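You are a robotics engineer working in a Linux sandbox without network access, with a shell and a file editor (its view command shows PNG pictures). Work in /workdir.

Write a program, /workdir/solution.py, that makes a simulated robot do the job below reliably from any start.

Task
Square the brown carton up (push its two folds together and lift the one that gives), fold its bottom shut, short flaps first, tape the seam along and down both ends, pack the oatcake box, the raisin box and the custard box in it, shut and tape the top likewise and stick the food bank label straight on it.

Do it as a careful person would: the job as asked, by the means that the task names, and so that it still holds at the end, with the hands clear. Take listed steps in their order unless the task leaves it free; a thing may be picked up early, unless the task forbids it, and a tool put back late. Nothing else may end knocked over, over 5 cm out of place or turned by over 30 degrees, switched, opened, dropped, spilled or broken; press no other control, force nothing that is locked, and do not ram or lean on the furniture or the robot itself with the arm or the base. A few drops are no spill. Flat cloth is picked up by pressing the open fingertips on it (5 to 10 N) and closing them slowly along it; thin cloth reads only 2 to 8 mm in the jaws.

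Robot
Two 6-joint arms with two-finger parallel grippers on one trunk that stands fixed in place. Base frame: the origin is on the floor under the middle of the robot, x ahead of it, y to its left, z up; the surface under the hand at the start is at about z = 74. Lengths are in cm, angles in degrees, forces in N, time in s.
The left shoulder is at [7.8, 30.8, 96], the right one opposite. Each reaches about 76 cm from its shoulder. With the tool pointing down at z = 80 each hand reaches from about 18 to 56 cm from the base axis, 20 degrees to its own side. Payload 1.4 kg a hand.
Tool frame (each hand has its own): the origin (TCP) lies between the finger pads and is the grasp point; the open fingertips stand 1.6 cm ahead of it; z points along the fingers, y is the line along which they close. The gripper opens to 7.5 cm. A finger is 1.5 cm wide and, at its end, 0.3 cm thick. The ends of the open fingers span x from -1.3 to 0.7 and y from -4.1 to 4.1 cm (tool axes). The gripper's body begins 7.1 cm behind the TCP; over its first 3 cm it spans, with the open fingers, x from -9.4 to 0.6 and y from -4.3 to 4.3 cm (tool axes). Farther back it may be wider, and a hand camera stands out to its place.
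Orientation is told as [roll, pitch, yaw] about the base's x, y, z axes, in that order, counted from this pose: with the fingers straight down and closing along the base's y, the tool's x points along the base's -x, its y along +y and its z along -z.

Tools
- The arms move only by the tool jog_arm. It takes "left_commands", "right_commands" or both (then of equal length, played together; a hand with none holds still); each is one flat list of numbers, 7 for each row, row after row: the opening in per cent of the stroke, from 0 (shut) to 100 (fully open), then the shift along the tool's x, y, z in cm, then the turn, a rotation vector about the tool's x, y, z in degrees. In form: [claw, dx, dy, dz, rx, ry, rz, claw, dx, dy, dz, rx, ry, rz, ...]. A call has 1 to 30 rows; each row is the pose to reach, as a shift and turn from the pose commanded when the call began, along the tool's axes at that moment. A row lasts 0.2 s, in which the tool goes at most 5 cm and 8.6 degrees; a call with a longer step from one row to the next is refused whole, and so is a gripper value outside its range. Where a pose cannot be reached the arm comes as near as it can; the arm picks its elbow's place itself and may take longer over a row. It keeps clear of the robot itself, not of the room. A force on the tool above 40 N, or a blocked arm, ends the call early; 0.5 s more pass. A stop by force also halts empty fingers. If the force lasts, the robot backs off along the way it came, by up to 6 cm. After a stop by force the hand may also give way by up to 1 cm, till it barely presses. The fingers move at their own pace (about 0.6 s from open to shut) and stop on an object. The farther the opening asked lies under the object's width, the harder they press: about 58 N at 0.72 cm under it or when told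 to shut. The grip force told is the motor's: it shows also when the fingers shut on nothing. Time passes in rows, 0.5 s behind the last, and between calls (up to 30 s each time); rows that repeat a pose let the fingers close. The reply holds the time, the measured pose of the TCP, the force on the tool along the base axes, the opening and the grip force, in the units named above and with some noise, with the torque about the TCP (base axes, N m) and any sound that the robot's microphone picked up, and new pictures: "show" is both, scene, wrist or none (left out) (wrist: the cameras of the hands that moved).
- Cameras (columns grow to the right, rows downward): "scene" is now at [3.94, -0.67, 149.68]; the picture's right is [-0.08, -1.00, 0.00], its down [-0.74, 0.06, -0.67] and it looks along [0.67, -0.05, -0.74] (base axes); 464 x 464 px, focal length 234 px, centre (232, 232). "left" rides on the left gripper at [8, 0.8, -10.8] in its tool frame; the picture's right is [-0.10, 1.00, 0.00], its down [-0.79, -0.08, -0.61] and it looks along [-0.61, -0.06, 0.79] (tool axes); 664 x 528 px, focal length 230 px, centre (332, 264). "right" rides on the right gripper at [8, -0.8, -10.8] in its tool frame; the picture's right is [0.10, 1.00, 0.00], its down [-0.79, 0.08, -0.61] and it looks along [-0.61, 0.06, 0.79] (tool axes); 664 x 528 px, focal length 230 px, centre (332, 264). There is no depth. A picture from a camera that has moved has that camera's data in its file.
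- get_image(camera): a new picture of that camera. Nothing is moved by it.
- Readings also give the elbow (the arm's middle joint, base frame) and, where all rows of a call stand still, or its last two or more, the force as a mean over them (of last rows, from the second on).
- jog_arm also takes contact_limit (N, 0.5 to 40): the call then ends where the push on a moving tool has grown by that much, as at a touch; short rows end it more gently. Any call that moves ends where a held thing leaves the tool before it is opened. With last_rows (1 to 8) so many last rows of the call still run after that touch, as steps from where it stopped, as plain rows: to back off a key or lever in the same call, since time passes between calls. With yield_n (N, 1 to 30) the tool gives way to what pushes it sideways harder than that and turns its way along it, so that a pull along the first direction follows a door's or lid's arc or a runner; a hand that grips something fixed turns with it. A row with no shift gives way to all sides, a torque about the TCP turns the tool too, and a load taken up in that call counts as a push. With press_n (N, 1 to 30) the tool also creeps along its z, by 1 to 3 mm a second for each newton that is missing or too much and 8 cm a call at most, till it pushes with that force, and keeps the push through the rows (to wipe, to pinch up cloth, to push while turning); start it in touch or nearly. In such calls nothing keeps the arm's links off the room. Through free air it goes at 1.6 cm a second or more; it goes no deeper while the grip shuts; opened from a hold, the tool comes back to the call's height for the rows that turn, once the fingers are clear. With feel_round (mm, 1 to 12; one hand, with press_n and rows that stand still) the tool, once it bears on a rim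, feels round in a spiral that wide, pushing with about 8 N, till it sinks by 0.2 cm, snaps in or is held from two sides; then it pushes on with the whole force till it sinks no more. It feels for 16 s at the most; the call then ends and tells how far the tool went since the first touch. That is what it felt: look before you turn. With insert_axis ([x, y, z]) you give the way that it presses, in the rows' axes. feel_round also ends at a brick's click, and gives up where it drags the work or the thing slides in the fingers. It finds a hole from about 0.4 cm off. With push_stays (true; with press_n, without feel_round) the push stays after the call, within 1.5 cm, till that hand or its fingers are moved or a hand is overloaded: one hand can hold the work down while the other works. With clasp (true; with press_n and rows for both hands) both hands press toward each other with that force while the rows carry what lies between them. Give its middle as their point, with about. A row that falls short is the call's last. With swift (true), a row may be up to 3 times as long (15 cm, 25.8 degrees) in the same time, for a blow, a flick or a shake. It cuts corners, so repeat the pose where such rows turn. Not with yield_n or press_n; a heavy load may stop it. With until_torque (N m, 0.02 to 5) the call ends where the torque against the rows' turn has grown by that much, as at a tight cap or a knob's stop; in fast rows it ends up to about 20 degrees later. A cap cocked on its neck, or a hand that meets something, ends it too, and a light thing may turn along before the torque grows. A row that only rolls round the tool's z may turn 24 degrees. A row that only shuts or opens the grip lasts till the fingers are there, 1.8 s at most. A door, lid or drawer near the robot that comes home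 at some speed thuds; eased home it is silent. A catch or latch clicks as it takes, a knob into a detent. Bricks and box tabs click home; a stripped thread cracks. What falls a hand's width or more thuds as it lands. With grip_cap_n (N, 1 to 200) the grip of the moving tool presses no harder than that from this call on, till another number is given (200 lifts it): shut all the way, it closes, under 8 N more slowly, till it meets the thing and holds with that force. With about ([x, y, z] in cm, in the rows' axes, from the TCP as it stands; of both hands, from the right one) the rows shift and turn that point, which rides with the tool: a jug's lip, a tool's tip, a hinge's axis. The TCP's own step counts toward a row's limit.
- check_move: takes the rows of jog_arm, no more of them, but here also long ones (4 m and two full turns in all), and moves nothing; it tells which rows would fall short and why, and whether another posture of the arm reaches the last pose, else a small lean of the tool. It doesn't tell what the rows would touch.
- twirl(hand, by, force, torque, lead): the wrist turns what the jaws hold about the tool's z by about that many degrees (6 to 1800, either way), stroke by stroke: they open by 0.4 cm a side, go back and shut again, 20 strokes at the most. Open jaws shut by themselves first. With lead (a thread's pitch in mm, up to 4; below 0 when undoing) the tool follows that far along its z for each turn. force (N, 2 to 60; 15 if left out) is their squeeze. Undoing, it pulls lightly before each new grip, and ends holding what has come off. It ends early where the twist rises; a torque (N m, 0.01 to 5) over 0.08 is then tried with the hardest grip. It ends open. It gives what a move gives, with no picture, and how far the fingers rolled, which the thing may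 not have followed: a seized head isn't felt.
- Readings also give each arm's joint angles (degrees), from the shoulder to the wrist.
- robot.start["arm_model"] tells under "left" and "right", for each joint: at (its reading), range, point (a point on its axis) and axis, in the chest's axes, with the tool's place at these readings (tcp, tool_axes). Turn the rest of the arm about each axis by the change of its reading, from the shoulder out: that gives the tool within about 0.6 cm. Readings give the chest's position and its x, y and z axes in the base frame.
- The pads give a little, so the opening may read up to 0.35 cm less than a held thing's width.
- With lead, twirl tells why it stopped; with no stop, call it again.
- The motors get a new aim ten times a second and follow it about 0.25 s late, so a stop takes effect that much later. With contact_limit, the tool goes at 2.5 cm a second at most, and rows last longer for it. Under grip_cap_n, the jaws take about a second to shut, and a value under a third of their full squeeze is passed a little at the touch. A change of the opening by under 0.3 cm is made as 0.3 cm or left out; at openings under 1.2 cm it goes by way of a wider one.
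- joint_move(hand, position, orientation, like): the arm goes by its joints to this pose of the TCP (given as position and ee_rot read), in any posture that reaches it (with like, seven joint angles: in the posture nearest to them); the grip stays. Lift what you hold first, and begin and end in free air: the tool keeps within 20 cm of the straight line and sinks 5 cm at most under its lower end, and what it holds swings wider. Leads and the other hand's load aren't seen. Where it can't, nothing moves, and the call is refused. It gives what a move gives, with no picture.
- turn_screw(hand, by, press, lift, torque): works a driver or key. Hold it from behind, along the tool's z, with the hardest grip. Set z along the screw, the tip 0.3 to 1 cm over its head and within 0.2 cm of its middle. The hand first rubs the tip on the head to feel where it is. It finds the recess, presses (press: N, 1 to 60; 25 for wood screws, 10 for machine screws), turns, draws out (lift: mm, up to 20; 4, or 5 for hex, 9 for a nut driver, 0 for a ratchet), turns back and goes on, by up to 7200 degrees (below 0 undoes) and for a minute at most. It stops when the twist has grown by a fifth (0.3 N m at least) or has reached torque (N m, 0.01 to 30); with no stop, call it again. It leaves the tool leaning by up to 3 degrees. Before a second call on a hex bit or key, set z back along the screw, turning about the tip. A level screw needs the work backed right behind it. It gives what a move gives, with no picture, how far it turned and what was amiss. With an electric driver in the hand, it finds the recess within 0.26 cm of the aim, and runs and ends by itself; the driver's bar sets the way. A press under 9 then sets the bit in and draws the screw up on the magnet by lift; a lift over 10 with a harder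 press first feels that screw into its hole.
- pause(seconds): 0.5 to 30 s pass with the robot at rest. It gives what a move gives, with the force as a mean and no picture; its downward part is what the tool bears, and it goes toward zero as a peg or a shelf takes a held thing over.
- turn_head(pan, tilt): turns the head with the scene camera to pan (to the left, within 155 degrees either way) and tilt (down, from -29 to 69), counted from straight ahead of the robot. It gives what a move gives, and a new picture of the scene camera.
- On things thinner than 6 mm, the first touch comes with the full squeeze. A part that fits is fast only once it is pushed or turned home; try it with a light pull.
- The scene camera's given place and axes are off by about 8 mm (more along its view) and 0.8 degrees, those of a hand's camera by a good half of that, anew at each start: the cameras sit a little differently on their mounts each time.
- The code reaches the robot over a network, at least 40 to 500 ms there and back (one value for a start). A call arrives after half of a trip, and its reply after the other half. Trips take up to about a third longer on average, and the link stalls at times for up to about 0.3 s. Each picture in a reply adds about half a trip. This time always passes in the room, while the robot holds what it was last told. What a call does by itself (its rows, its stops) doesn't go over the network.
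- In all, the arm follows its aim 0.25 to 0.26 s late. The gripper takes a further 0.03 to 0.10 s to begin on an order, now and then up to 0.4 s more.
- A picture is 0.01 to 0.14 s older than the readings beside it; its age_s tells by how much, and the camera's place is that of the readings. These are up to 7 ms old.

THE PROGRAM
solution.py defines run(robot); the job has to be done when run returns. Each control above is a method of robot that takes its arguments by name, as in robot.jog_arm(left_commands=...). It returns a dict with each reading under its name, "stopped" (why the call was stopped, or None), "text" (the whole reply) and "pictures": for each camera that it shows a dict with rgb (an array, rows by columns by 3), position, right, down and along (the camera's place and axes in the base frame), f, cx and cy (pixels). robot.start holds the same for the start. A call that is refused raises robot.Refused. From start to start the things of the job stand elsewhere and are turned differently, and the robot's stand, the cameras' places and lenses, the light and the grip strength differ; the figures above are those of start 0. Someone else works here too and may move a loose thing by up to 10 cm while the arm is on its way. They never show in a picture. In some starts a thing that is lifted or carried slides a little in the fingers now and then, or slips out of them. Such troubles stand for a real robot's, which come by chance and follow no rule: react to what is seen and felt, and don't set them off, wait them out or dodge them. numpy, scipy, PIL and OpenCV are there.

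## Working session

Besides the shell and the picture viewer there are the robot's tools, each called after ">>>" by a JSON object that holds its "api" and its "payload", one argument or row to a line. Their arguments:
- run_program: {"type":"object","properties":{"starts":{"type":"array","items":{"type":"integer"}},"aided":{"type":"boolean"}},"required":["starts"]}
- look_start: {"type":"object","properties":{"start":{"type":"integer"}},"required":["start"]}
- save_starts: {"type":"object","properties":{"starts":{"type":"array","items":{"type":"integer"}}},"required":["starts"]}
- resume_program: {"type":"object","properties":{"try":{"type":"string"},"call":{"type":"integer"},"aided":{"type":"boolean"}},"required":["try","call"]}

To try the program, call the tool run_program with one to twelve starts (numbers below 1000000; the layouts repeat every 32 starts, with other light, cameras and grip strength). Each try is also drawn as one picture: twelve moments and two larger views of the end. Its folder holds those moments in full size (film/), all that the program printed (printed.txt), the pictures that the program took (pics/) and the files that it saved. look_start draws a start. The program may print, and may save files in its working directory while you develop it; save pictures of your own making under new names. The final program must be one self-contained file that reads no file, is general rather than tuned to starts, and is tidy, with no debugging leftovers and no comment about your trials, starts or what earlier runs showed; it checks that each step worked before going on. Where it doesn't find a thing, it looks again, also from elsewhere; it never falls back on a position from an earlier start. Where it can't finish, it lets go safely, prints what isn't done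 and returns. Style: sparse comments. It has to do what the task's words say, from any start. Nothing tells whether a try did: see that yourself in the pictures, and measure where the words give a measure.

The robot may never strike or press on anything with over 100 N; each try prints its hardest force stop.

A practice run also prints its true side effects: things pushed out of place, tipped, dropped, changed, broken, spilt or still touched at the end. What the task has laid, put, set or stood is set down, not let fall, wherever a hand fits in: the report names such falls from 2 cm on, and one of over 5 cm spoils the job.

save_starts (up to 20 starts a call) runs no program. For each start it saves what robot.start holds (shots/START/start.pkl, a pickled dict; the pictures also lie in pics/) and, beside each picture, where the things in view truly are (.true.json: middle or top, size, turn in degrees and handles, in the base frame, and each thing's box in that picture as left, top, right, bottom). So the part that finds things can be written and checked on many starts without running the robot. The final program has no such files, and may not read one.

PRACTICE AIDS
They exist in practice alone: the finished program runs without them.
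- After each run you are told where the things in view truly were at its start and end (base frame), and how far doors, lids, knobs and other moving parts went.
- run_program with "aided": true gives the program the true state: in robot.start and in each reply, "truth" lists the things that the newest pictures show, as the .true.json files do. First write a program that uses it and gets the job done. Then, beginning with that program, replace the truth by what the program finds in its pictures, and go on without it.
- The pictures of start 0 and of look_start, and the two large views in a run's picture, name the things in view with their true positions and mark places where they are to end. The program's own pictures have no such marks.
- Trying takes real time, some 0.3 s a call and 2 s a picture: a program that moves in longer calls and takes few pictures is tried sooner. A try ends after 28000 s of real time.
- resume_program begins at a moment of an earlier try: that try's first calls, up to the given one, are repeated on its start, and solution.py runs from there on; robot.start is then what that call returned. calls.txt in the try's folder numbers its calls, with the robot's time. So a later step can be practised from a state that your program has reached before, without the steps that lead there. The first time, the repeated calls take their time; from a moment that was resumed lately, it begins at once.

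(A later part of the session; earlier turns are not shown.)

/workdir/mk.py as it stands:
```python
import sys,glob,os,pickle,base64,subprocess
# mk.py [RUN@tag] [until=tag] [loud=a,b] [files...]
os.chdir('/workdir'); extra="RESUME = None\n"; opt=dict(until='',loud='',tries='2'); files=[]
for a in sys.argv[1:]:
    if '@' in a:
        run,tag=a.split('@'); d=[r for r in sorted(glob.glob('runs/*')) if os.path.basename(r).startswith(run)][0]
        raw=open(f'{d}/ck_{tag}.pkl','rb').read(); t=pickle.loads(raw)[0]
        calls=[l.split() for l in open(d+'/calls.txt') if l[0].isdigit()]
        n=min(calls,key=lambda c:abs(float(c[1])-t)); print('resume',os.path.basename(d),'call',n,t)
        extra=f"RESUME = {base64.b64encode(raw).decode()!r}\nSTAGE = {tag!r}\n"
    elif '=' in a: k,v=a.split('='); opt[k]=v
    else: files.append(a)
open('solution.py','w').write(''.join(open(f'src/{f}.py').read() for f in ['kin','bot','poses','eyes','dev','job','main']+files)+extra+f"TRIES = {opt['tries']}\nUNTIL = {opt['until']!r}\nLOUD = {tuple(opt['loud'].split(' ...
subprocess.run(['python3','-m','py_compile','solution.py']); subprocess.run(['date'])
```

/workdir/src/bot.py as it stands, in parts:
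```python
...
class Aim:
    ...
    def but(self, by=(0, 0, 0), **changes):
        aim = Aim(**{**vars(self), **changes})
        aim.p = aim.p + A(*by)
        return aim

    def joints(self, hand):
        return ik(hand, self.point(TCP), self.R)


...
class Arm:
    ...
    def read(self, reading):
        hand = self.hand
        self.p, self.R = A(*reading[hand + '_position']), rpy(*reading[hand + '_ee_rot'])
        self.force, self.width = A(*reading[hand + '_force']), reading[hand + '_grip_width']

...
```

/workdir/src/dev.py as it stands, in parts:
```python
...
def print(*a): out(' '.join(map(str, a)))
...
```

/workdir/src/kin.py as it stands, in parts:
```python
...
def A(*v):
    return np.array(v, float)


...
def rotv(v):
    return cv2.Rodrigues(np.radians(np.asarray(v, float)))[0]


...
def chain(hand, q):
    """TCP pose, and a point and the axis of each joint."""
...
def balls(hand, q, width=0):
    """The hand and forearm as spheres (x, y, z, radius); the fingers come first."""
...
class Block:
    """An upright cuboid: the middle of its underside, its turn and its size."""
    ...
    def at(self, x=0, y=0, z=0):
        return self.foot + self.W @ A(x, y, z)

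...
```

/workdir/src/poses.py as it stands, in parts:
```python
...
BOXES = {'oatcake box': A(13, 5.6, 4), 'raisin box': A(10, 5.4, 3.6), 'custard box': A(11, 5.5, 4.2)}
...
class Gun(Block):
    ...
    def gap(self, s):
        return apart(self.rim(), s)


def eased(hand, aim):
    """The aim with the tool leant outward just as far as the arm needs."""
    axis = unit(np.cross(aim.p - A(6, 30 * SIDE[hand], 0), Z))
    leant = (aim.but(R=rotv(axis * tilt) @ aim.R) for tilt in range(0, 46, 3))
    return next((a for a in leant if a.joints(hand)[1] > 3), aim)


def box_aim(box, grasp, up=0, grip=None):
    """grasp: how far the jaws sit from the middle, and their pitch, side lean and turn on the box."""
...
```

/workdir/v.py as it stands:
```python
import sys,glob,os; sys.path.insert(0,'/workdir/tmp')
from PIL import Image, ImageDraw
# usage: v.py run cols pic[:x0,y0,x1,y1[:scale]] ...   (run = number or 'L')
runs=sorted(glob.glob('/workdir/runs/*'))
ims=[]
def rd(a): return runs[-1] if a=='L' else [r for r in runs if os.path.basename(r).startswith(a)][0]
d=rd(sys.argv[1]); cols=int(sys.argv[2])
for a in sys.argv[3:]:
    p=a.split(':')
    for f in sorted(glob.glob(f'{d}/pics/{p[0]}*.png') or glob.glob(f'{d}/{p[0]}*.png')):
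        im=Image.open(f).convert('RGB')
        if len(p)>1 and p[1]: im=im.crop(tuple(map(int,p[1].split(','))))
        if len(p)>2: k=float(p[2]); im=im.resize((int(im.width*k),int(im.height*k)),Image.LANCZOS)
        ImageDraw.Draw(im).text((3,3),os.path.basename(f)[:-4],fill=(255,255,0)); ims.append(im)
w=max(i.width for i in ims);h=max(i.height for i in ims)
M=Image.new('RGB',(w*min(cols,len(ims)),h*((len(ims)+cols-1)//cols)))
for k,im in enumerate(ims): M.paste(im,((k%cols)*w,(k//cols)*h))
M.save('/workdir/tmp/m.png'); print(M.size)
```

>>> {"api": "resume_program", "payload": {
  "try": "071_start27",
  "call": 107,
  "aided": true
}}

```text
start 27: the program ran to its end; ended at 547 s after 181 calls; force stops 0; side effects: none; picture: runs/072_start27/film.png
truly, at the start (base frame, cm): brown carton middle [43.8, -4.0, 74.2], turned -91.0 degrees; oatcake box middle [36.5, 20.0, 76.0], turned -87.0 degrees; brown carton inside top [39.3, -3.9, 81.8], turned -91.0 degrees; raisin box middle [46.7, 25.9, 75.8], turned 72.0 degrees; custard box middle [58.1, 17.8, 76.1], turned 4.0 degrees; food bank label middle [69.0, 10.0, 81.5], turned -90.0 degrees; brown carton front bottom flap middle [34.9, -3.8, 74.2], turned to 0.0 degrees (shut 90.0, open 0.0); brown carton left bottom flap middle [35.3, -0.3, 74.8], turned to 0.0 degrees (shut 90.0, open 0.0); brown carton back bottom flap middle [34.7, -18.8, 75.1], turned to 0.0 degrees (shut 90.0, open 0.0); brown carton left wall middle [43.8, -0.4, 74.8], turned to 2.0 degrees (shut 90.0, open 0.0); brown carton back wall middle [43.6, -18.9, 75.1], turned to 178.0 degrees (shut 90.0, open 0.0); brown carton front top flap middle [52.6, -4.1, 74.2], turned to 0.0 degrees (shut 90.0,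 open 0.0); brown carton left top flap middle [52.3, -0.5, 74.8], turned to 0.0 degrees (shut 90.0, open 0.0); brown carton back top flap middle [52.5, -19.1, 75.1], turned to 0.0 degrees (shut 90.0, open 0.0); red tape gun middle [53.4, -39.6, 76.9], turned 10.0 degrees
truly, at the end (base frame, cm): brown carton middle [31.0, -0.3, 79.2], turned 87.0 degrees; oatcake box middle [41.6, 50.9, 76.0], turned -89.0 degrees; raisin box middle [32.9, 53.2, 75.8], turned 91.0 degrees; custard box middle [32.8, 39.3, 76.1], turned 91.0 degrees; food bank label middle [69.0, 10.0, 81.5], turned -90.0 degrees; brown carton left top flap middle [38.2, -11.8, 87.8], turned to 0.0 degrees (shut 90.0, open 0.0); brown carton right top flap middle [39.1, 10.5, 87.8], turned to 0.2 degrees (shut 90.0, open 0.0)
truly, parts that move: brown carton front bottom flap turns from 90 (shut) to 0 (open) degrees: 0 at the start, -2.2 to 90.4 on the way, 90.2 at the end; brown carton left bottom flap turns from 90 (shut) to 0 (open) degrees: 0 at the start, 0 to 155 on the way, 89.9 at the end; brown carton back bottom flap turns from 90 (shut) to 0 (open) degrees: 0 at the start, -10.4 to 90.4 on the way, 89.8 at the end; brown carton left wall turns from 90 (shut) to 0 (open) degrees: 2 at the start, 2 to 134.7 on the way, 90.1 at the end; brown carton back wall turns from 90 (shut) to 0 (open) degrees: 178 at the start, 45.3 to 178 on the way, 89.9 at the end; brown carton front top flap turns from 90 (shut) to 0 (open) degrees: 0 at the start, -0.2 to 1.3 on the way, 0.9 at the end; brown carton left top flap turns from 90 (shut) to 0 (open) degrees: 0 at the start, 0 to 0 on the way, 0 at the end; brown carton back top flap turns from 90 (shut) to 0 (open) degrees: 0 at the start, -9.2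 to 4.3 on the way, 1 at the end
[carton t201] [39.2 -0. ] -2.30 h25.2 a-2 fit1.00 lw=90
[unmoved t208] carton [-0.1 -0.1] 0.70 0.98 Le[0. 0. -0.] Re[0.1 0.3 0.9] lbf=91 rbf=89
[carton t238] [39.1 -0.1] -3.70 h22.2 a-4 fit1.00 
[unmoved t242] tape gun [-0.6 0.3] 3.70 Re[0.2 0.1 0.2] bbf=52 btf=2 rbf=89
[carton t255] [39.2 -0.1] -3.80 h22.2 a-4 fit1.00 
[unmoved t261] carton [-0.1 0. ] 0.00 1.00 Le[0.2 -0.2 0.2] bbf=52 btf=2 fbf=52 lbf=91 rbf=89
[unmoved t271] tape gun [-0.3 0. ] 1.60 Le[0.1 -0.  0.1] Re[0.1 0.1 -0.1] bbf=89 btf=2 fbf=90 lbf=91 rbf=90
[roller t286] [0.7 1. 0. ] Le[0.1 -0.1 0.1] Re[0. -0. -0.1] bbf=89 fbf=90 lbf=91 rbf=90
[carton t331] [39.1 -0.1] -4.50 h18.0 a-4 fit1.00 
[taped t331] 1.00 5.30 
[carton t331] [39.1 -0.1] -4.50 h18.0 a-4 fit1.00 
[unmoved t338] carton [-0.1 0.1] 0.40 1.00 Le[-0.1 -0.1 -0.1] Re[-0.1 0. -0.1] bbf=90 btf=2 fbf=90 lbf=91 rbf=90
[carton t352] [39.5 -0.7] 40.10 h18.0 a40 fit1.00 
[unmoved t357] carton [0. 0.] 0.00 1.00 Le[0. 0.1 0.2] Re[-0.1 0.1 -0.1] bbf=90 fbf=90 lbf=91 lw=90 rbf=90
[carton t374] [39.7 -0.6] -57.00 h18.0 a-57 fit0.99 lw=90
[unmoved t379] carton [0. 0.1] 0.00 0.99 Le[-0.1 0.1 -0. ] Re[0. 0.3 0.1] bbf=90 fbf=90 lbf=91 lw=90 rbf=90
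[carton t394] [39.3 -0.9] -47.30 h18.0 a-47 fit0.99 lw=90
[unmoved t399] carton [0. 0.] 0.40 0.99 Le[0. -0.1 0.3] Re[-0.1 -0. -0.1] bbf=90 fbf=90 lbf=91 lw=90 rbf=90
[carton t416] [38.4 -0.6] -3.70 h18.0 a-4 fit1.00 lw=90
[unmoved t422] carton [0. -0.1] 0.00 1.00 Le[-0.1 -0.1 0.1] bbf=90 fbf=90 lbf=91 rbf=90
[unmoved t432] tape gun [-0.4 -0.1] 1.40 Le[0. -0.1 0.2] Re[-0.1 -0.1 -0.1] bbf=90 fbf=90 lbf=91 rbf=90
[roller t448] [0.6 1. 0. ] Le[0. -0.1 0.2] Re[-0.3 0.1 -0.2] bbf=90 fbf=90 lbf=91
[carton t497] [38.4 -0.6] -4.10 h18.0 a-4 fit1.00 lw=90
[taped t497] 1.00 5.30 lw=90
[carton t497] [38.4 -0.7] -4.10 h18.0 a-4 fit1.00 lw=90
[carton t497] [38.4 -0.7] -4.10 h18.0 a-4 fit1.00 lw=90
[unmoved t502] carton [0.1 0. ] 0.40 1.00 Le[-0.2 -0. -0.1] Re[-0.1 -0.  0.1] bbf=90 fbf=90 lbf=91 lw=90 rbf=90
[carton t519] [37. -0.8] -0.70 h15.8 a-1 fit1.00 
[carton t519] [36.9 -0.8] -0.70 h15.8 a-1 fit1.00 
[unmoved t526] carton [0.1 0. ] 0.70 1.00 Re[-0.1 -0.2 -0. ] bbf=90 fbf=90 lbf=90 lw=90
[carton t546] [38.6 -0.4] -2.60 h18.1 a-3 fit1.00 
DONE upright 546.4
```

```bash
cd /workdir && ls runs | tail -3 && ls runs/072_start27/*.pkl && ls runs/072_start27/pics | grep png | grep -v scene | tr '\n' ' '; grep -E "wall|\[up|\[top|crease|held|clasp" runs/072_start27/full.txt | cut -c1-150 | head -70
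```

```text
070_start27
071_start27
072_start27
runs/072_start27/ck_long1.pkl
runs/072_start27/ck_tape1.pkl
runs/072_start27/ck_tape2.pkl
runs/072_start27/ck_topple.pkl
runs/072_start27/ck_upright.pkl
169_right.png 187_right.png 214_right.png 268_right.png 299_right.png [crease t214] 12 -0.37 5.50 [0. 0.] Le[0.2 -0.1 0.2] Re[-0.6 0.1 0.1] bbf=15 fbf=13 lbf=91 rbf=89
[crease t215] 18 0.16 4.80 [0.5 0.3] Le[-0.3 -0.5 -0. ] Re[-0.  0.  0.2] bbf=16 fbf=14 lbf=91 rbf=89
[crease t216] 24 0.38 5.10 [0.3 0.5] Le[-0.6 -0.4 -0.5] Re[0.3 0. 0.3] bbf=19 btf=2 fbf=16 lbf=91 rbf=89
[crease t217] 30 0.49 5.80 [-0.6 0.8] Le[-0.3 -0.5 0. ] Re[0.6 -0.  0.4] bbf=21 btf=2 fbf=24 lbf=91 rbf=89
[crease t218] 30 0.26 6.70 [-1.  0.9] Le[-0.3 -0.5 0. ] Re[0.2 0. 0.2] bbf=25 btf=2 fbf=24 lbf=91 rbf=89
[crease t218] 36 -0.11 7.20 [-1.2 1.1] Le[-0.2 -0.5 0. ] Re[-0.3 0. -0.2] bbf=38 btf=2 fbf=30 lbf=91 rbf=89
[crease t219] 43 -0.24 7.00 [-1.1 0.8] Le[-0.2 -0.5 0.1] Re[-0.5 0. -0.6] bbf=50 btf=2 fbf=37 lbf=91 rbf=89
[crease t220] 50 -0.02 6.50 [-0.6 0.2] Le[-0.2 -0.6 0.2] Re[-0.1 0. -0.3] bbf=54 btf=3 fbf=45 lbf=91 rbf=89
[crease t221] 58 0.04 6.50 [-0.3 -0.2] Le[-0.1 -0.6 0.2] Re[0.  0. -0.2] bbf=60 btf=3 fbf=55 lbf=91 rbf=89
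[crease t222] 66 0.01 6.60 [-0. -0.5] Le[-0.1 -0.6 0.1] Re[0. -0. -0.2] bbf=68 btf=3 fbf=66 lbf=91 rbf=89
[crease t223] 74 -0.36 6.60 [0.2 -0.8] Le[-0.2 -0.4 -0.2] Re[-0.3 -0.2 -0.5] bbf=80 btf=2 fbf=78 lbf=91 rbf=89
[crease t224] 82 -0.25 5.90 [0.4 -1. ] Le[-0.1 -0.1 -0.3] Re[-0.1 -0.1 -0.2] bbf=84 btf=2 fbf=89 lbf=91 rbf=90
[crease t224] 90 0.34 5.50 [0.3 -0.9] Le[0.3 -0.2 0.3] Re[0.3 0. 0.3] bbf=86 btf=2 fbf=90 lbf=91 rbf=90
[held t265] Le[0.2 -0.1 0.1] bbf=89 btf=2 fbf=90 lbf=91 rbf=90
[wall t290] [-0.1 -12.9 -6.1] Le[0.1 -0.1 0.1] Re[-0.2 -2. -0.6] bbf=89 fbf=90 rbf=90
[up t293] -0.40 [-0. -12.2 -0.6] Le[0.1 -0.1 0.2] Re[0.  0.7 -0.2] bbf=90 fbf=90 rbf=90
[up t294] 0.20 [0.3 -11.5  1. ] Le[0.1 -0.1 0.1] Re[0.4 1.4 0.8] bbf=90 fbf=90 rbf=90
[top t300] [0.4 1.8 1.4] Le[0. -0.1 0.1] Re[0.4 0.4 0.5] bbf=90 fbf=90 rbf=90
[clasp t340] -0.15 Le[0.2 0.1 0.1] Re[0.1 -0.1 0.1] bbf=90 fbf=90 lbf=91 rbf=90
[clasp t363] -0.07 Le[0.4 0.3 -0.1] Re[0.1 0.1 0.3] bbf=90 fbf=90 lbf=91 lw=90 rbf=90
[clasp t384] 0.01 Le[0.1 0.2 0.1] Re[0.3 -0.4 -0.3] bbf=90 fbf=90 lbf=91 lw=90 rbf=90
[clasp t404] -0.12 Le[0.2 0.3 -0.1] Re[0. -0.1 -0. ] bbf=90 fbf=90 lbf=91 lw=90 rbf=90
[held t425] Le[0. -0.1 0.2] bbf=90 fbf=90 lbf=91 rbf=90
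[wall t454] [-0.3 -13.  -6.1] Le[0. -0.1 0.2] Re[-0.4 -2.1 -0.6] bbf=90 fbf=90 lbf=91
[up t457] -0.40 [-0. -12.5 -0.6] Le[0. -0.2 0.3] Re[0.  0.6 -0.2] bbf=90 fbf=90 lbf=91
[up t458] 0.20 [0. -12.4  0.1] Le[0. -0.2 0.3] Re[0.1 0.6 -0.1] bbf=90 fbf=90 lbf=91
[up t459] 0.80 [0.3 -8.4 2.5] Le[0. -0.2 0.2] Re[0.6 4.7 1.7] bbf=90 fbf=90 lbf=91
[top t464] [-0.9 0.8 1.7] Le[0. -0.2 0.2] Re[-0.9 -0.3 -0.9] bbf=90 fbf=90 lbf=91
[clasp t507] -0.36 Le[-0. -0.1 -0. ] Re[-0.1 0.1 0.1] bbf=90 fbf=90 lbf=91 lw=90 rbf=90
[toppled t513] Le[0.4 -0.2 1.4] Re[0.1 -0.  0.7] bbf=90 fbf=90 lbf=90 lw=90 rbf=90
```

View /workdir/runs/072_start27/film.png

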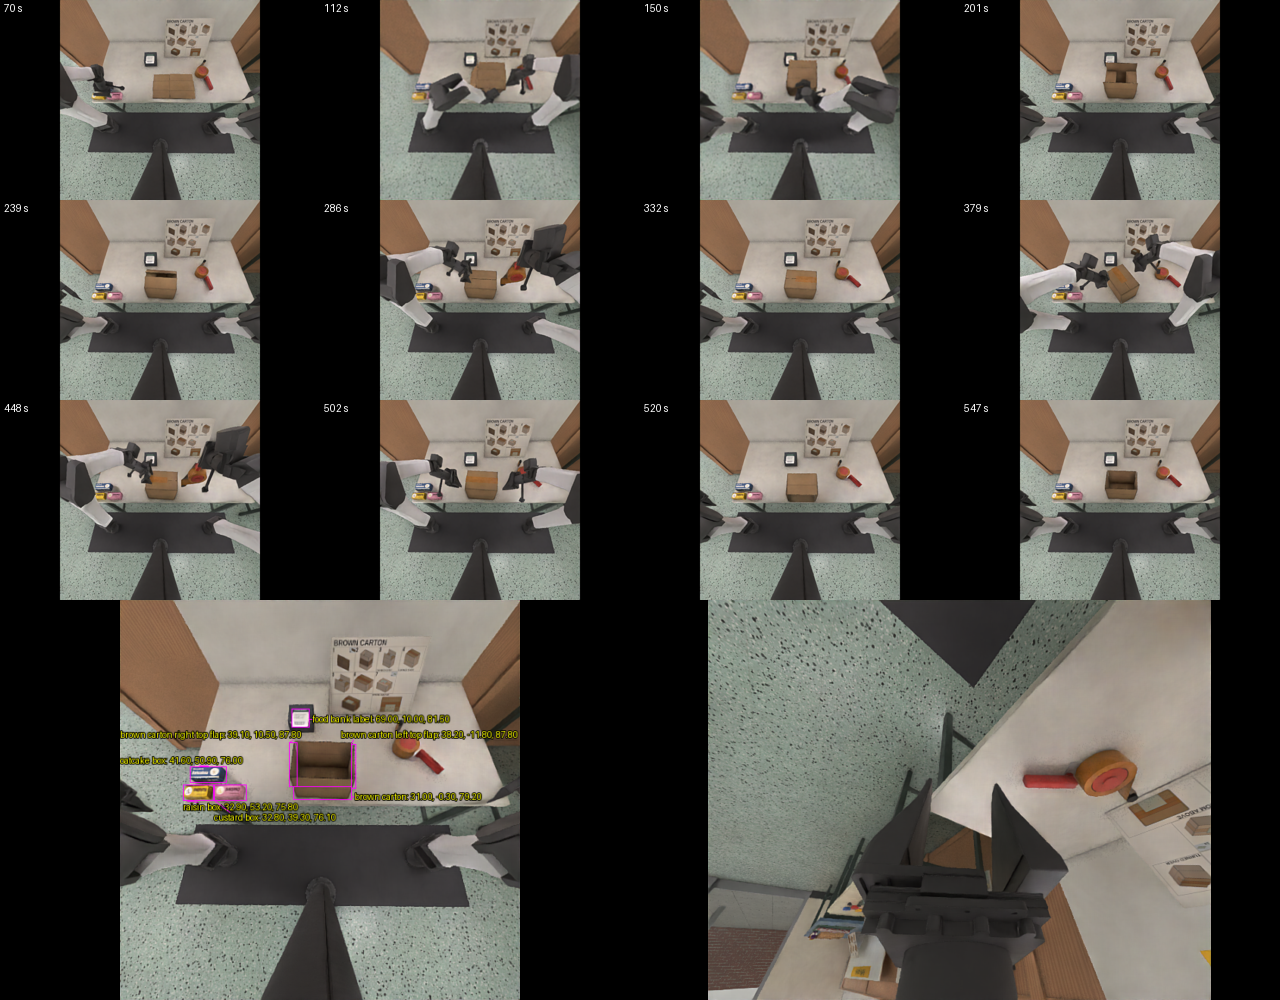

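```bash
cd /workdir && python3 v.py 072 2 214_right 299_right && python3 mk.py 072@upright until=tape4 loud=taped,roller,pack,box tries=1
```

```text
(1328, 528)
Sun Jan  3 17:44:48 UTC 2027
resume 072_start27 call ['287', '546.4', 's', 'jog_arm'] 546.4
```

View /workdir/tmp/m.png

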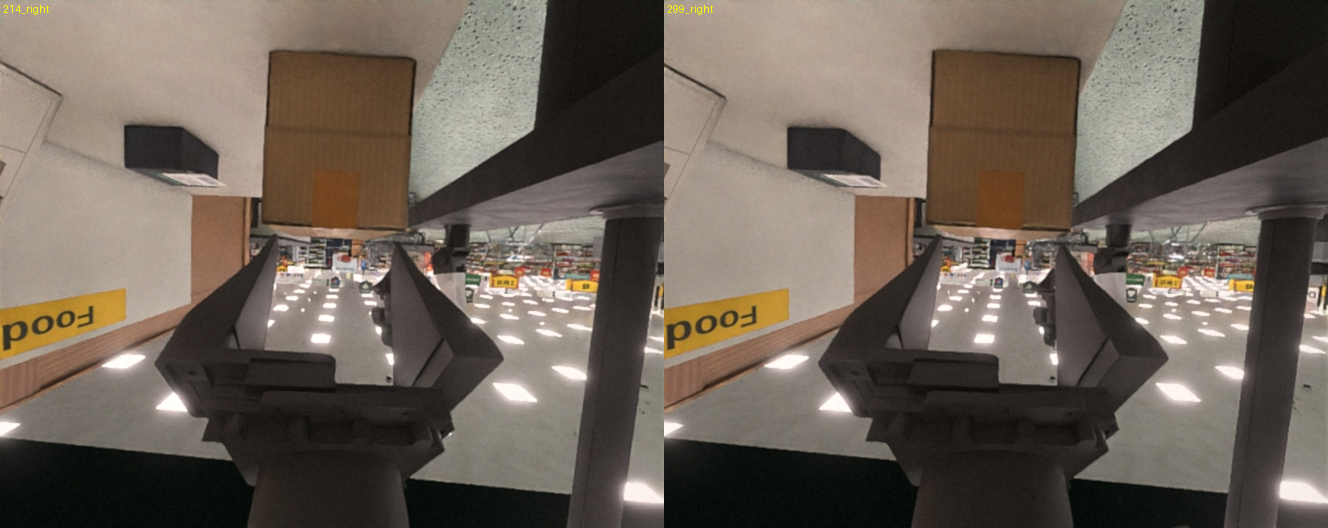

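>>> {"api": "resume_program", "payload": {
  "try": "072_start27",
  "call": 287,
  "aided": true
}}

```text
start 27: the program ran to its end; ended at 582 s after 21 calls; force stops 0; side effects: none; picture: runs/073_start27/film.png
truly, at the start (base frame, cm): brown carton middle [43.8, -4.0, 74.2], turned -91.0 degrees; oatcake box middle [36.5, 20.0, 76.0], turned -87.0 degrees; brown carton inside top [39.3, -3.9, 81.8], turned -91.0 degrees; raisin box middle [46.7, 25.9, 75.8], turned 72.0 degrees; custard box middle [58.1, 17.8, 76.1], turned 4.0 degrees; food bank label middle [69.0, 10.0, 81.5], turned -90.0 degrees; brown carton front bottom flap middle [34.9, -3.8, 74.2], turned to 0.0 degrees (shut 90.0, open 0.0); brown carton left bottom flap middle [35.3, -0.3, 74.8], turned to 0.0 degrees (shut 90.0, open 0.0); brown carton back bottom flap middle [34.7, -18.8, 75.1], turned to 0.0 degrees (shut 90.0, open 0.0); brown carton left wall middle [43.8, -0.4, 74.8], turned to 2.0 degrees (shut 90.0, open 0.0); brown carton back wall middle [43.6, -18.9, 75.1], turned to 178.0 degrees (shut 90.0, open 0.0); brown carton front top flap middle [52.6, -4.1, 74.2], turned to 0.0 degrees (shut 90.0, open 0.0); brown carton left top flap middle [52.3, -0.5, 74.8], turned to 0.0 degrees (shut 90.0, open 0.0); brown carton back top flap middle [52.5, -19.1, 75.1], turned to 0.0 degrees (shut 90.0, open 0.0); red tape gun middle [53.4, -39.6, 76.9], turned 10.0 degrees
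truly, at the end (base frame, cm): brown carton middle [30.8, -0.4, 79.2], turned 88.0 degrees; oatcake box middle [35.7, -1.5, 76.7], turned -92.0 degrees; brown carton inside top [38.5, -0.6, 74.8], turned 88.0 degrees; raisin box middle [32.9, 53.2, 75.8], turned 91.0 degrees; food bank label middle [69.0, 10.0, 81.5], turned -90.0 degrees; brown carton front top flap middle [30.9, -0.4, 88.1], turned to 0.6 degrees (shut 90.0, open 0.0); brown carton back top flap middle [46.2, -0.9, 88.1], turned to 0.2 degrees (shut 90.0, open 0.0); brown carton right top flap middle [38.9, 10.5, 87.7], turned to 0.2 degrees (shut 90.0, open 0.0); brown carton left top flap middle [38.1, -11.8, 87.7], turned to -0.2 degrees (shut 90.0, open 0.0); brown carton back wall middle [46.2, -0.9, 79.3], turned to 89.9 degrees (shut 90.0, open 0.0); brown carton right wall middle [38.9, 10.5, 79.2], turned to 90.1 degrees (shut 90.0, open 0.0); brown carton left wall middle [38.2, -11.8, 79.2], turned to 90.1 degrees (shut 90.0, open 0.0); brown carton right bottom flap middle [38.8, 6.7, 74.6], turned to 89.9 degrees (shut 90.0, open 0.0); brown carton front bottom flap middle [34.7, -0.5, 74.2], turned to 90.2 degrees (shut 90.0, open 0.0); brown carton back bottom flap middle [42.4, -0.8, 74.2], turned to 89.9 degrees (shut 90.0, open 0.0); brown carton left bottom flap middle [38.3, -8.0, 74.6], turned to 89.9 degrees (shut 90.0, open 0.0)
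truly, parts that move: brown carton front bottom flap turns from 90 (shut) to 0 (open) degrees: 0 at the start, 0 to 90.4 on the way, 90.2 at the end; brown carton left bottom flap turns from 90 (shut) to 0 (open) degrees: 0 at the start, 0 to 91.2 on the way, 89.9 at the end; brown carton back bottom flap turns from 90 (shut) to 0 (open) degrees: 0 at the start, 0 to 90.4 on the way, 89.9 at the end; brown carton left wall turns from 90 (shut) to 0 (open) degrees: 2 at the start, 2 to 90.4 on the way, 90.1 at the end; brown carton back wall turns from 90 (shut) to 0 (open) degrees: 178 at the start, 89.6 to 178 on the way, 89.9 at the end; brown carton front top flap turns from 90 (shut) to 0 (open) degrees: 0 at the start, -0.8 to 1.3 on the way, 0.6 at the end; brown carton left top flap turns from 90 (shut) to 0 (open) degrees: 0 at the start, -0.5 to 1.2 on the way, -0.2 at the end; brown carton back top flap turns from 90 (shut) to 0 (open) degrees: 0 at the start, -9.2 to 4.3 on the way, 0.2 at the end
[box t557] oat[41.6, 51.0, 76.0] y-89 t0 5.51 Le[-0.1 -0. -0.1] rbf=90
[pack t567] oat[38.6, 1.4, 88.0] y-92 t1 Le[0.1 -0.1 0. ] bbf=90 fbf=90 lbf=90 lw=90 rbf=90
[pack t569] oat[38.5, 1.6, 81.8] y-92 t1 Le[-0. 0. 0.] bbf=90 fbf=90 lbf=90 lw=90 rbf=90
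[pack t571] oat[36.0, -1.1, 81.9] y-92 t7 Le[-0. -0.  0.2] bbf=90 fbf=90 lbf=90 lw=90 rbf=90
[pack t572] oat[35.4, -1.2, 79.0] y-91 t11 Le[0. 0. 0.1] bbf=90 fbf=90 lbf=90 lw=90 rbf=90
  ! t573 the left forearm leant on something, up to 6 N
[pack t573] oat[35.5, -0.9, 77.9] y-91 t11 Le[0.5 -0.6 -0.1] bbf=90 fbf=90 lbf=90 lw=90 rbf=90
  ! t574 the left forearm leant on something, up to 7 N
[pack t574] oat[36.0, -1.5, 77.5] y-92 t9 Le[1. -1.2 0.7] bbf=90 fbf=90 lbf=90 lw=90 rbf=90
  ! t576 the left forearm leant on something, up to 5 N
  ! t580 the left forearm leant on something, up to 5 N
pack: the oatcake box is not in the carton
TROUBLE pack1 the oatcake box is not in the carton 581.5
```

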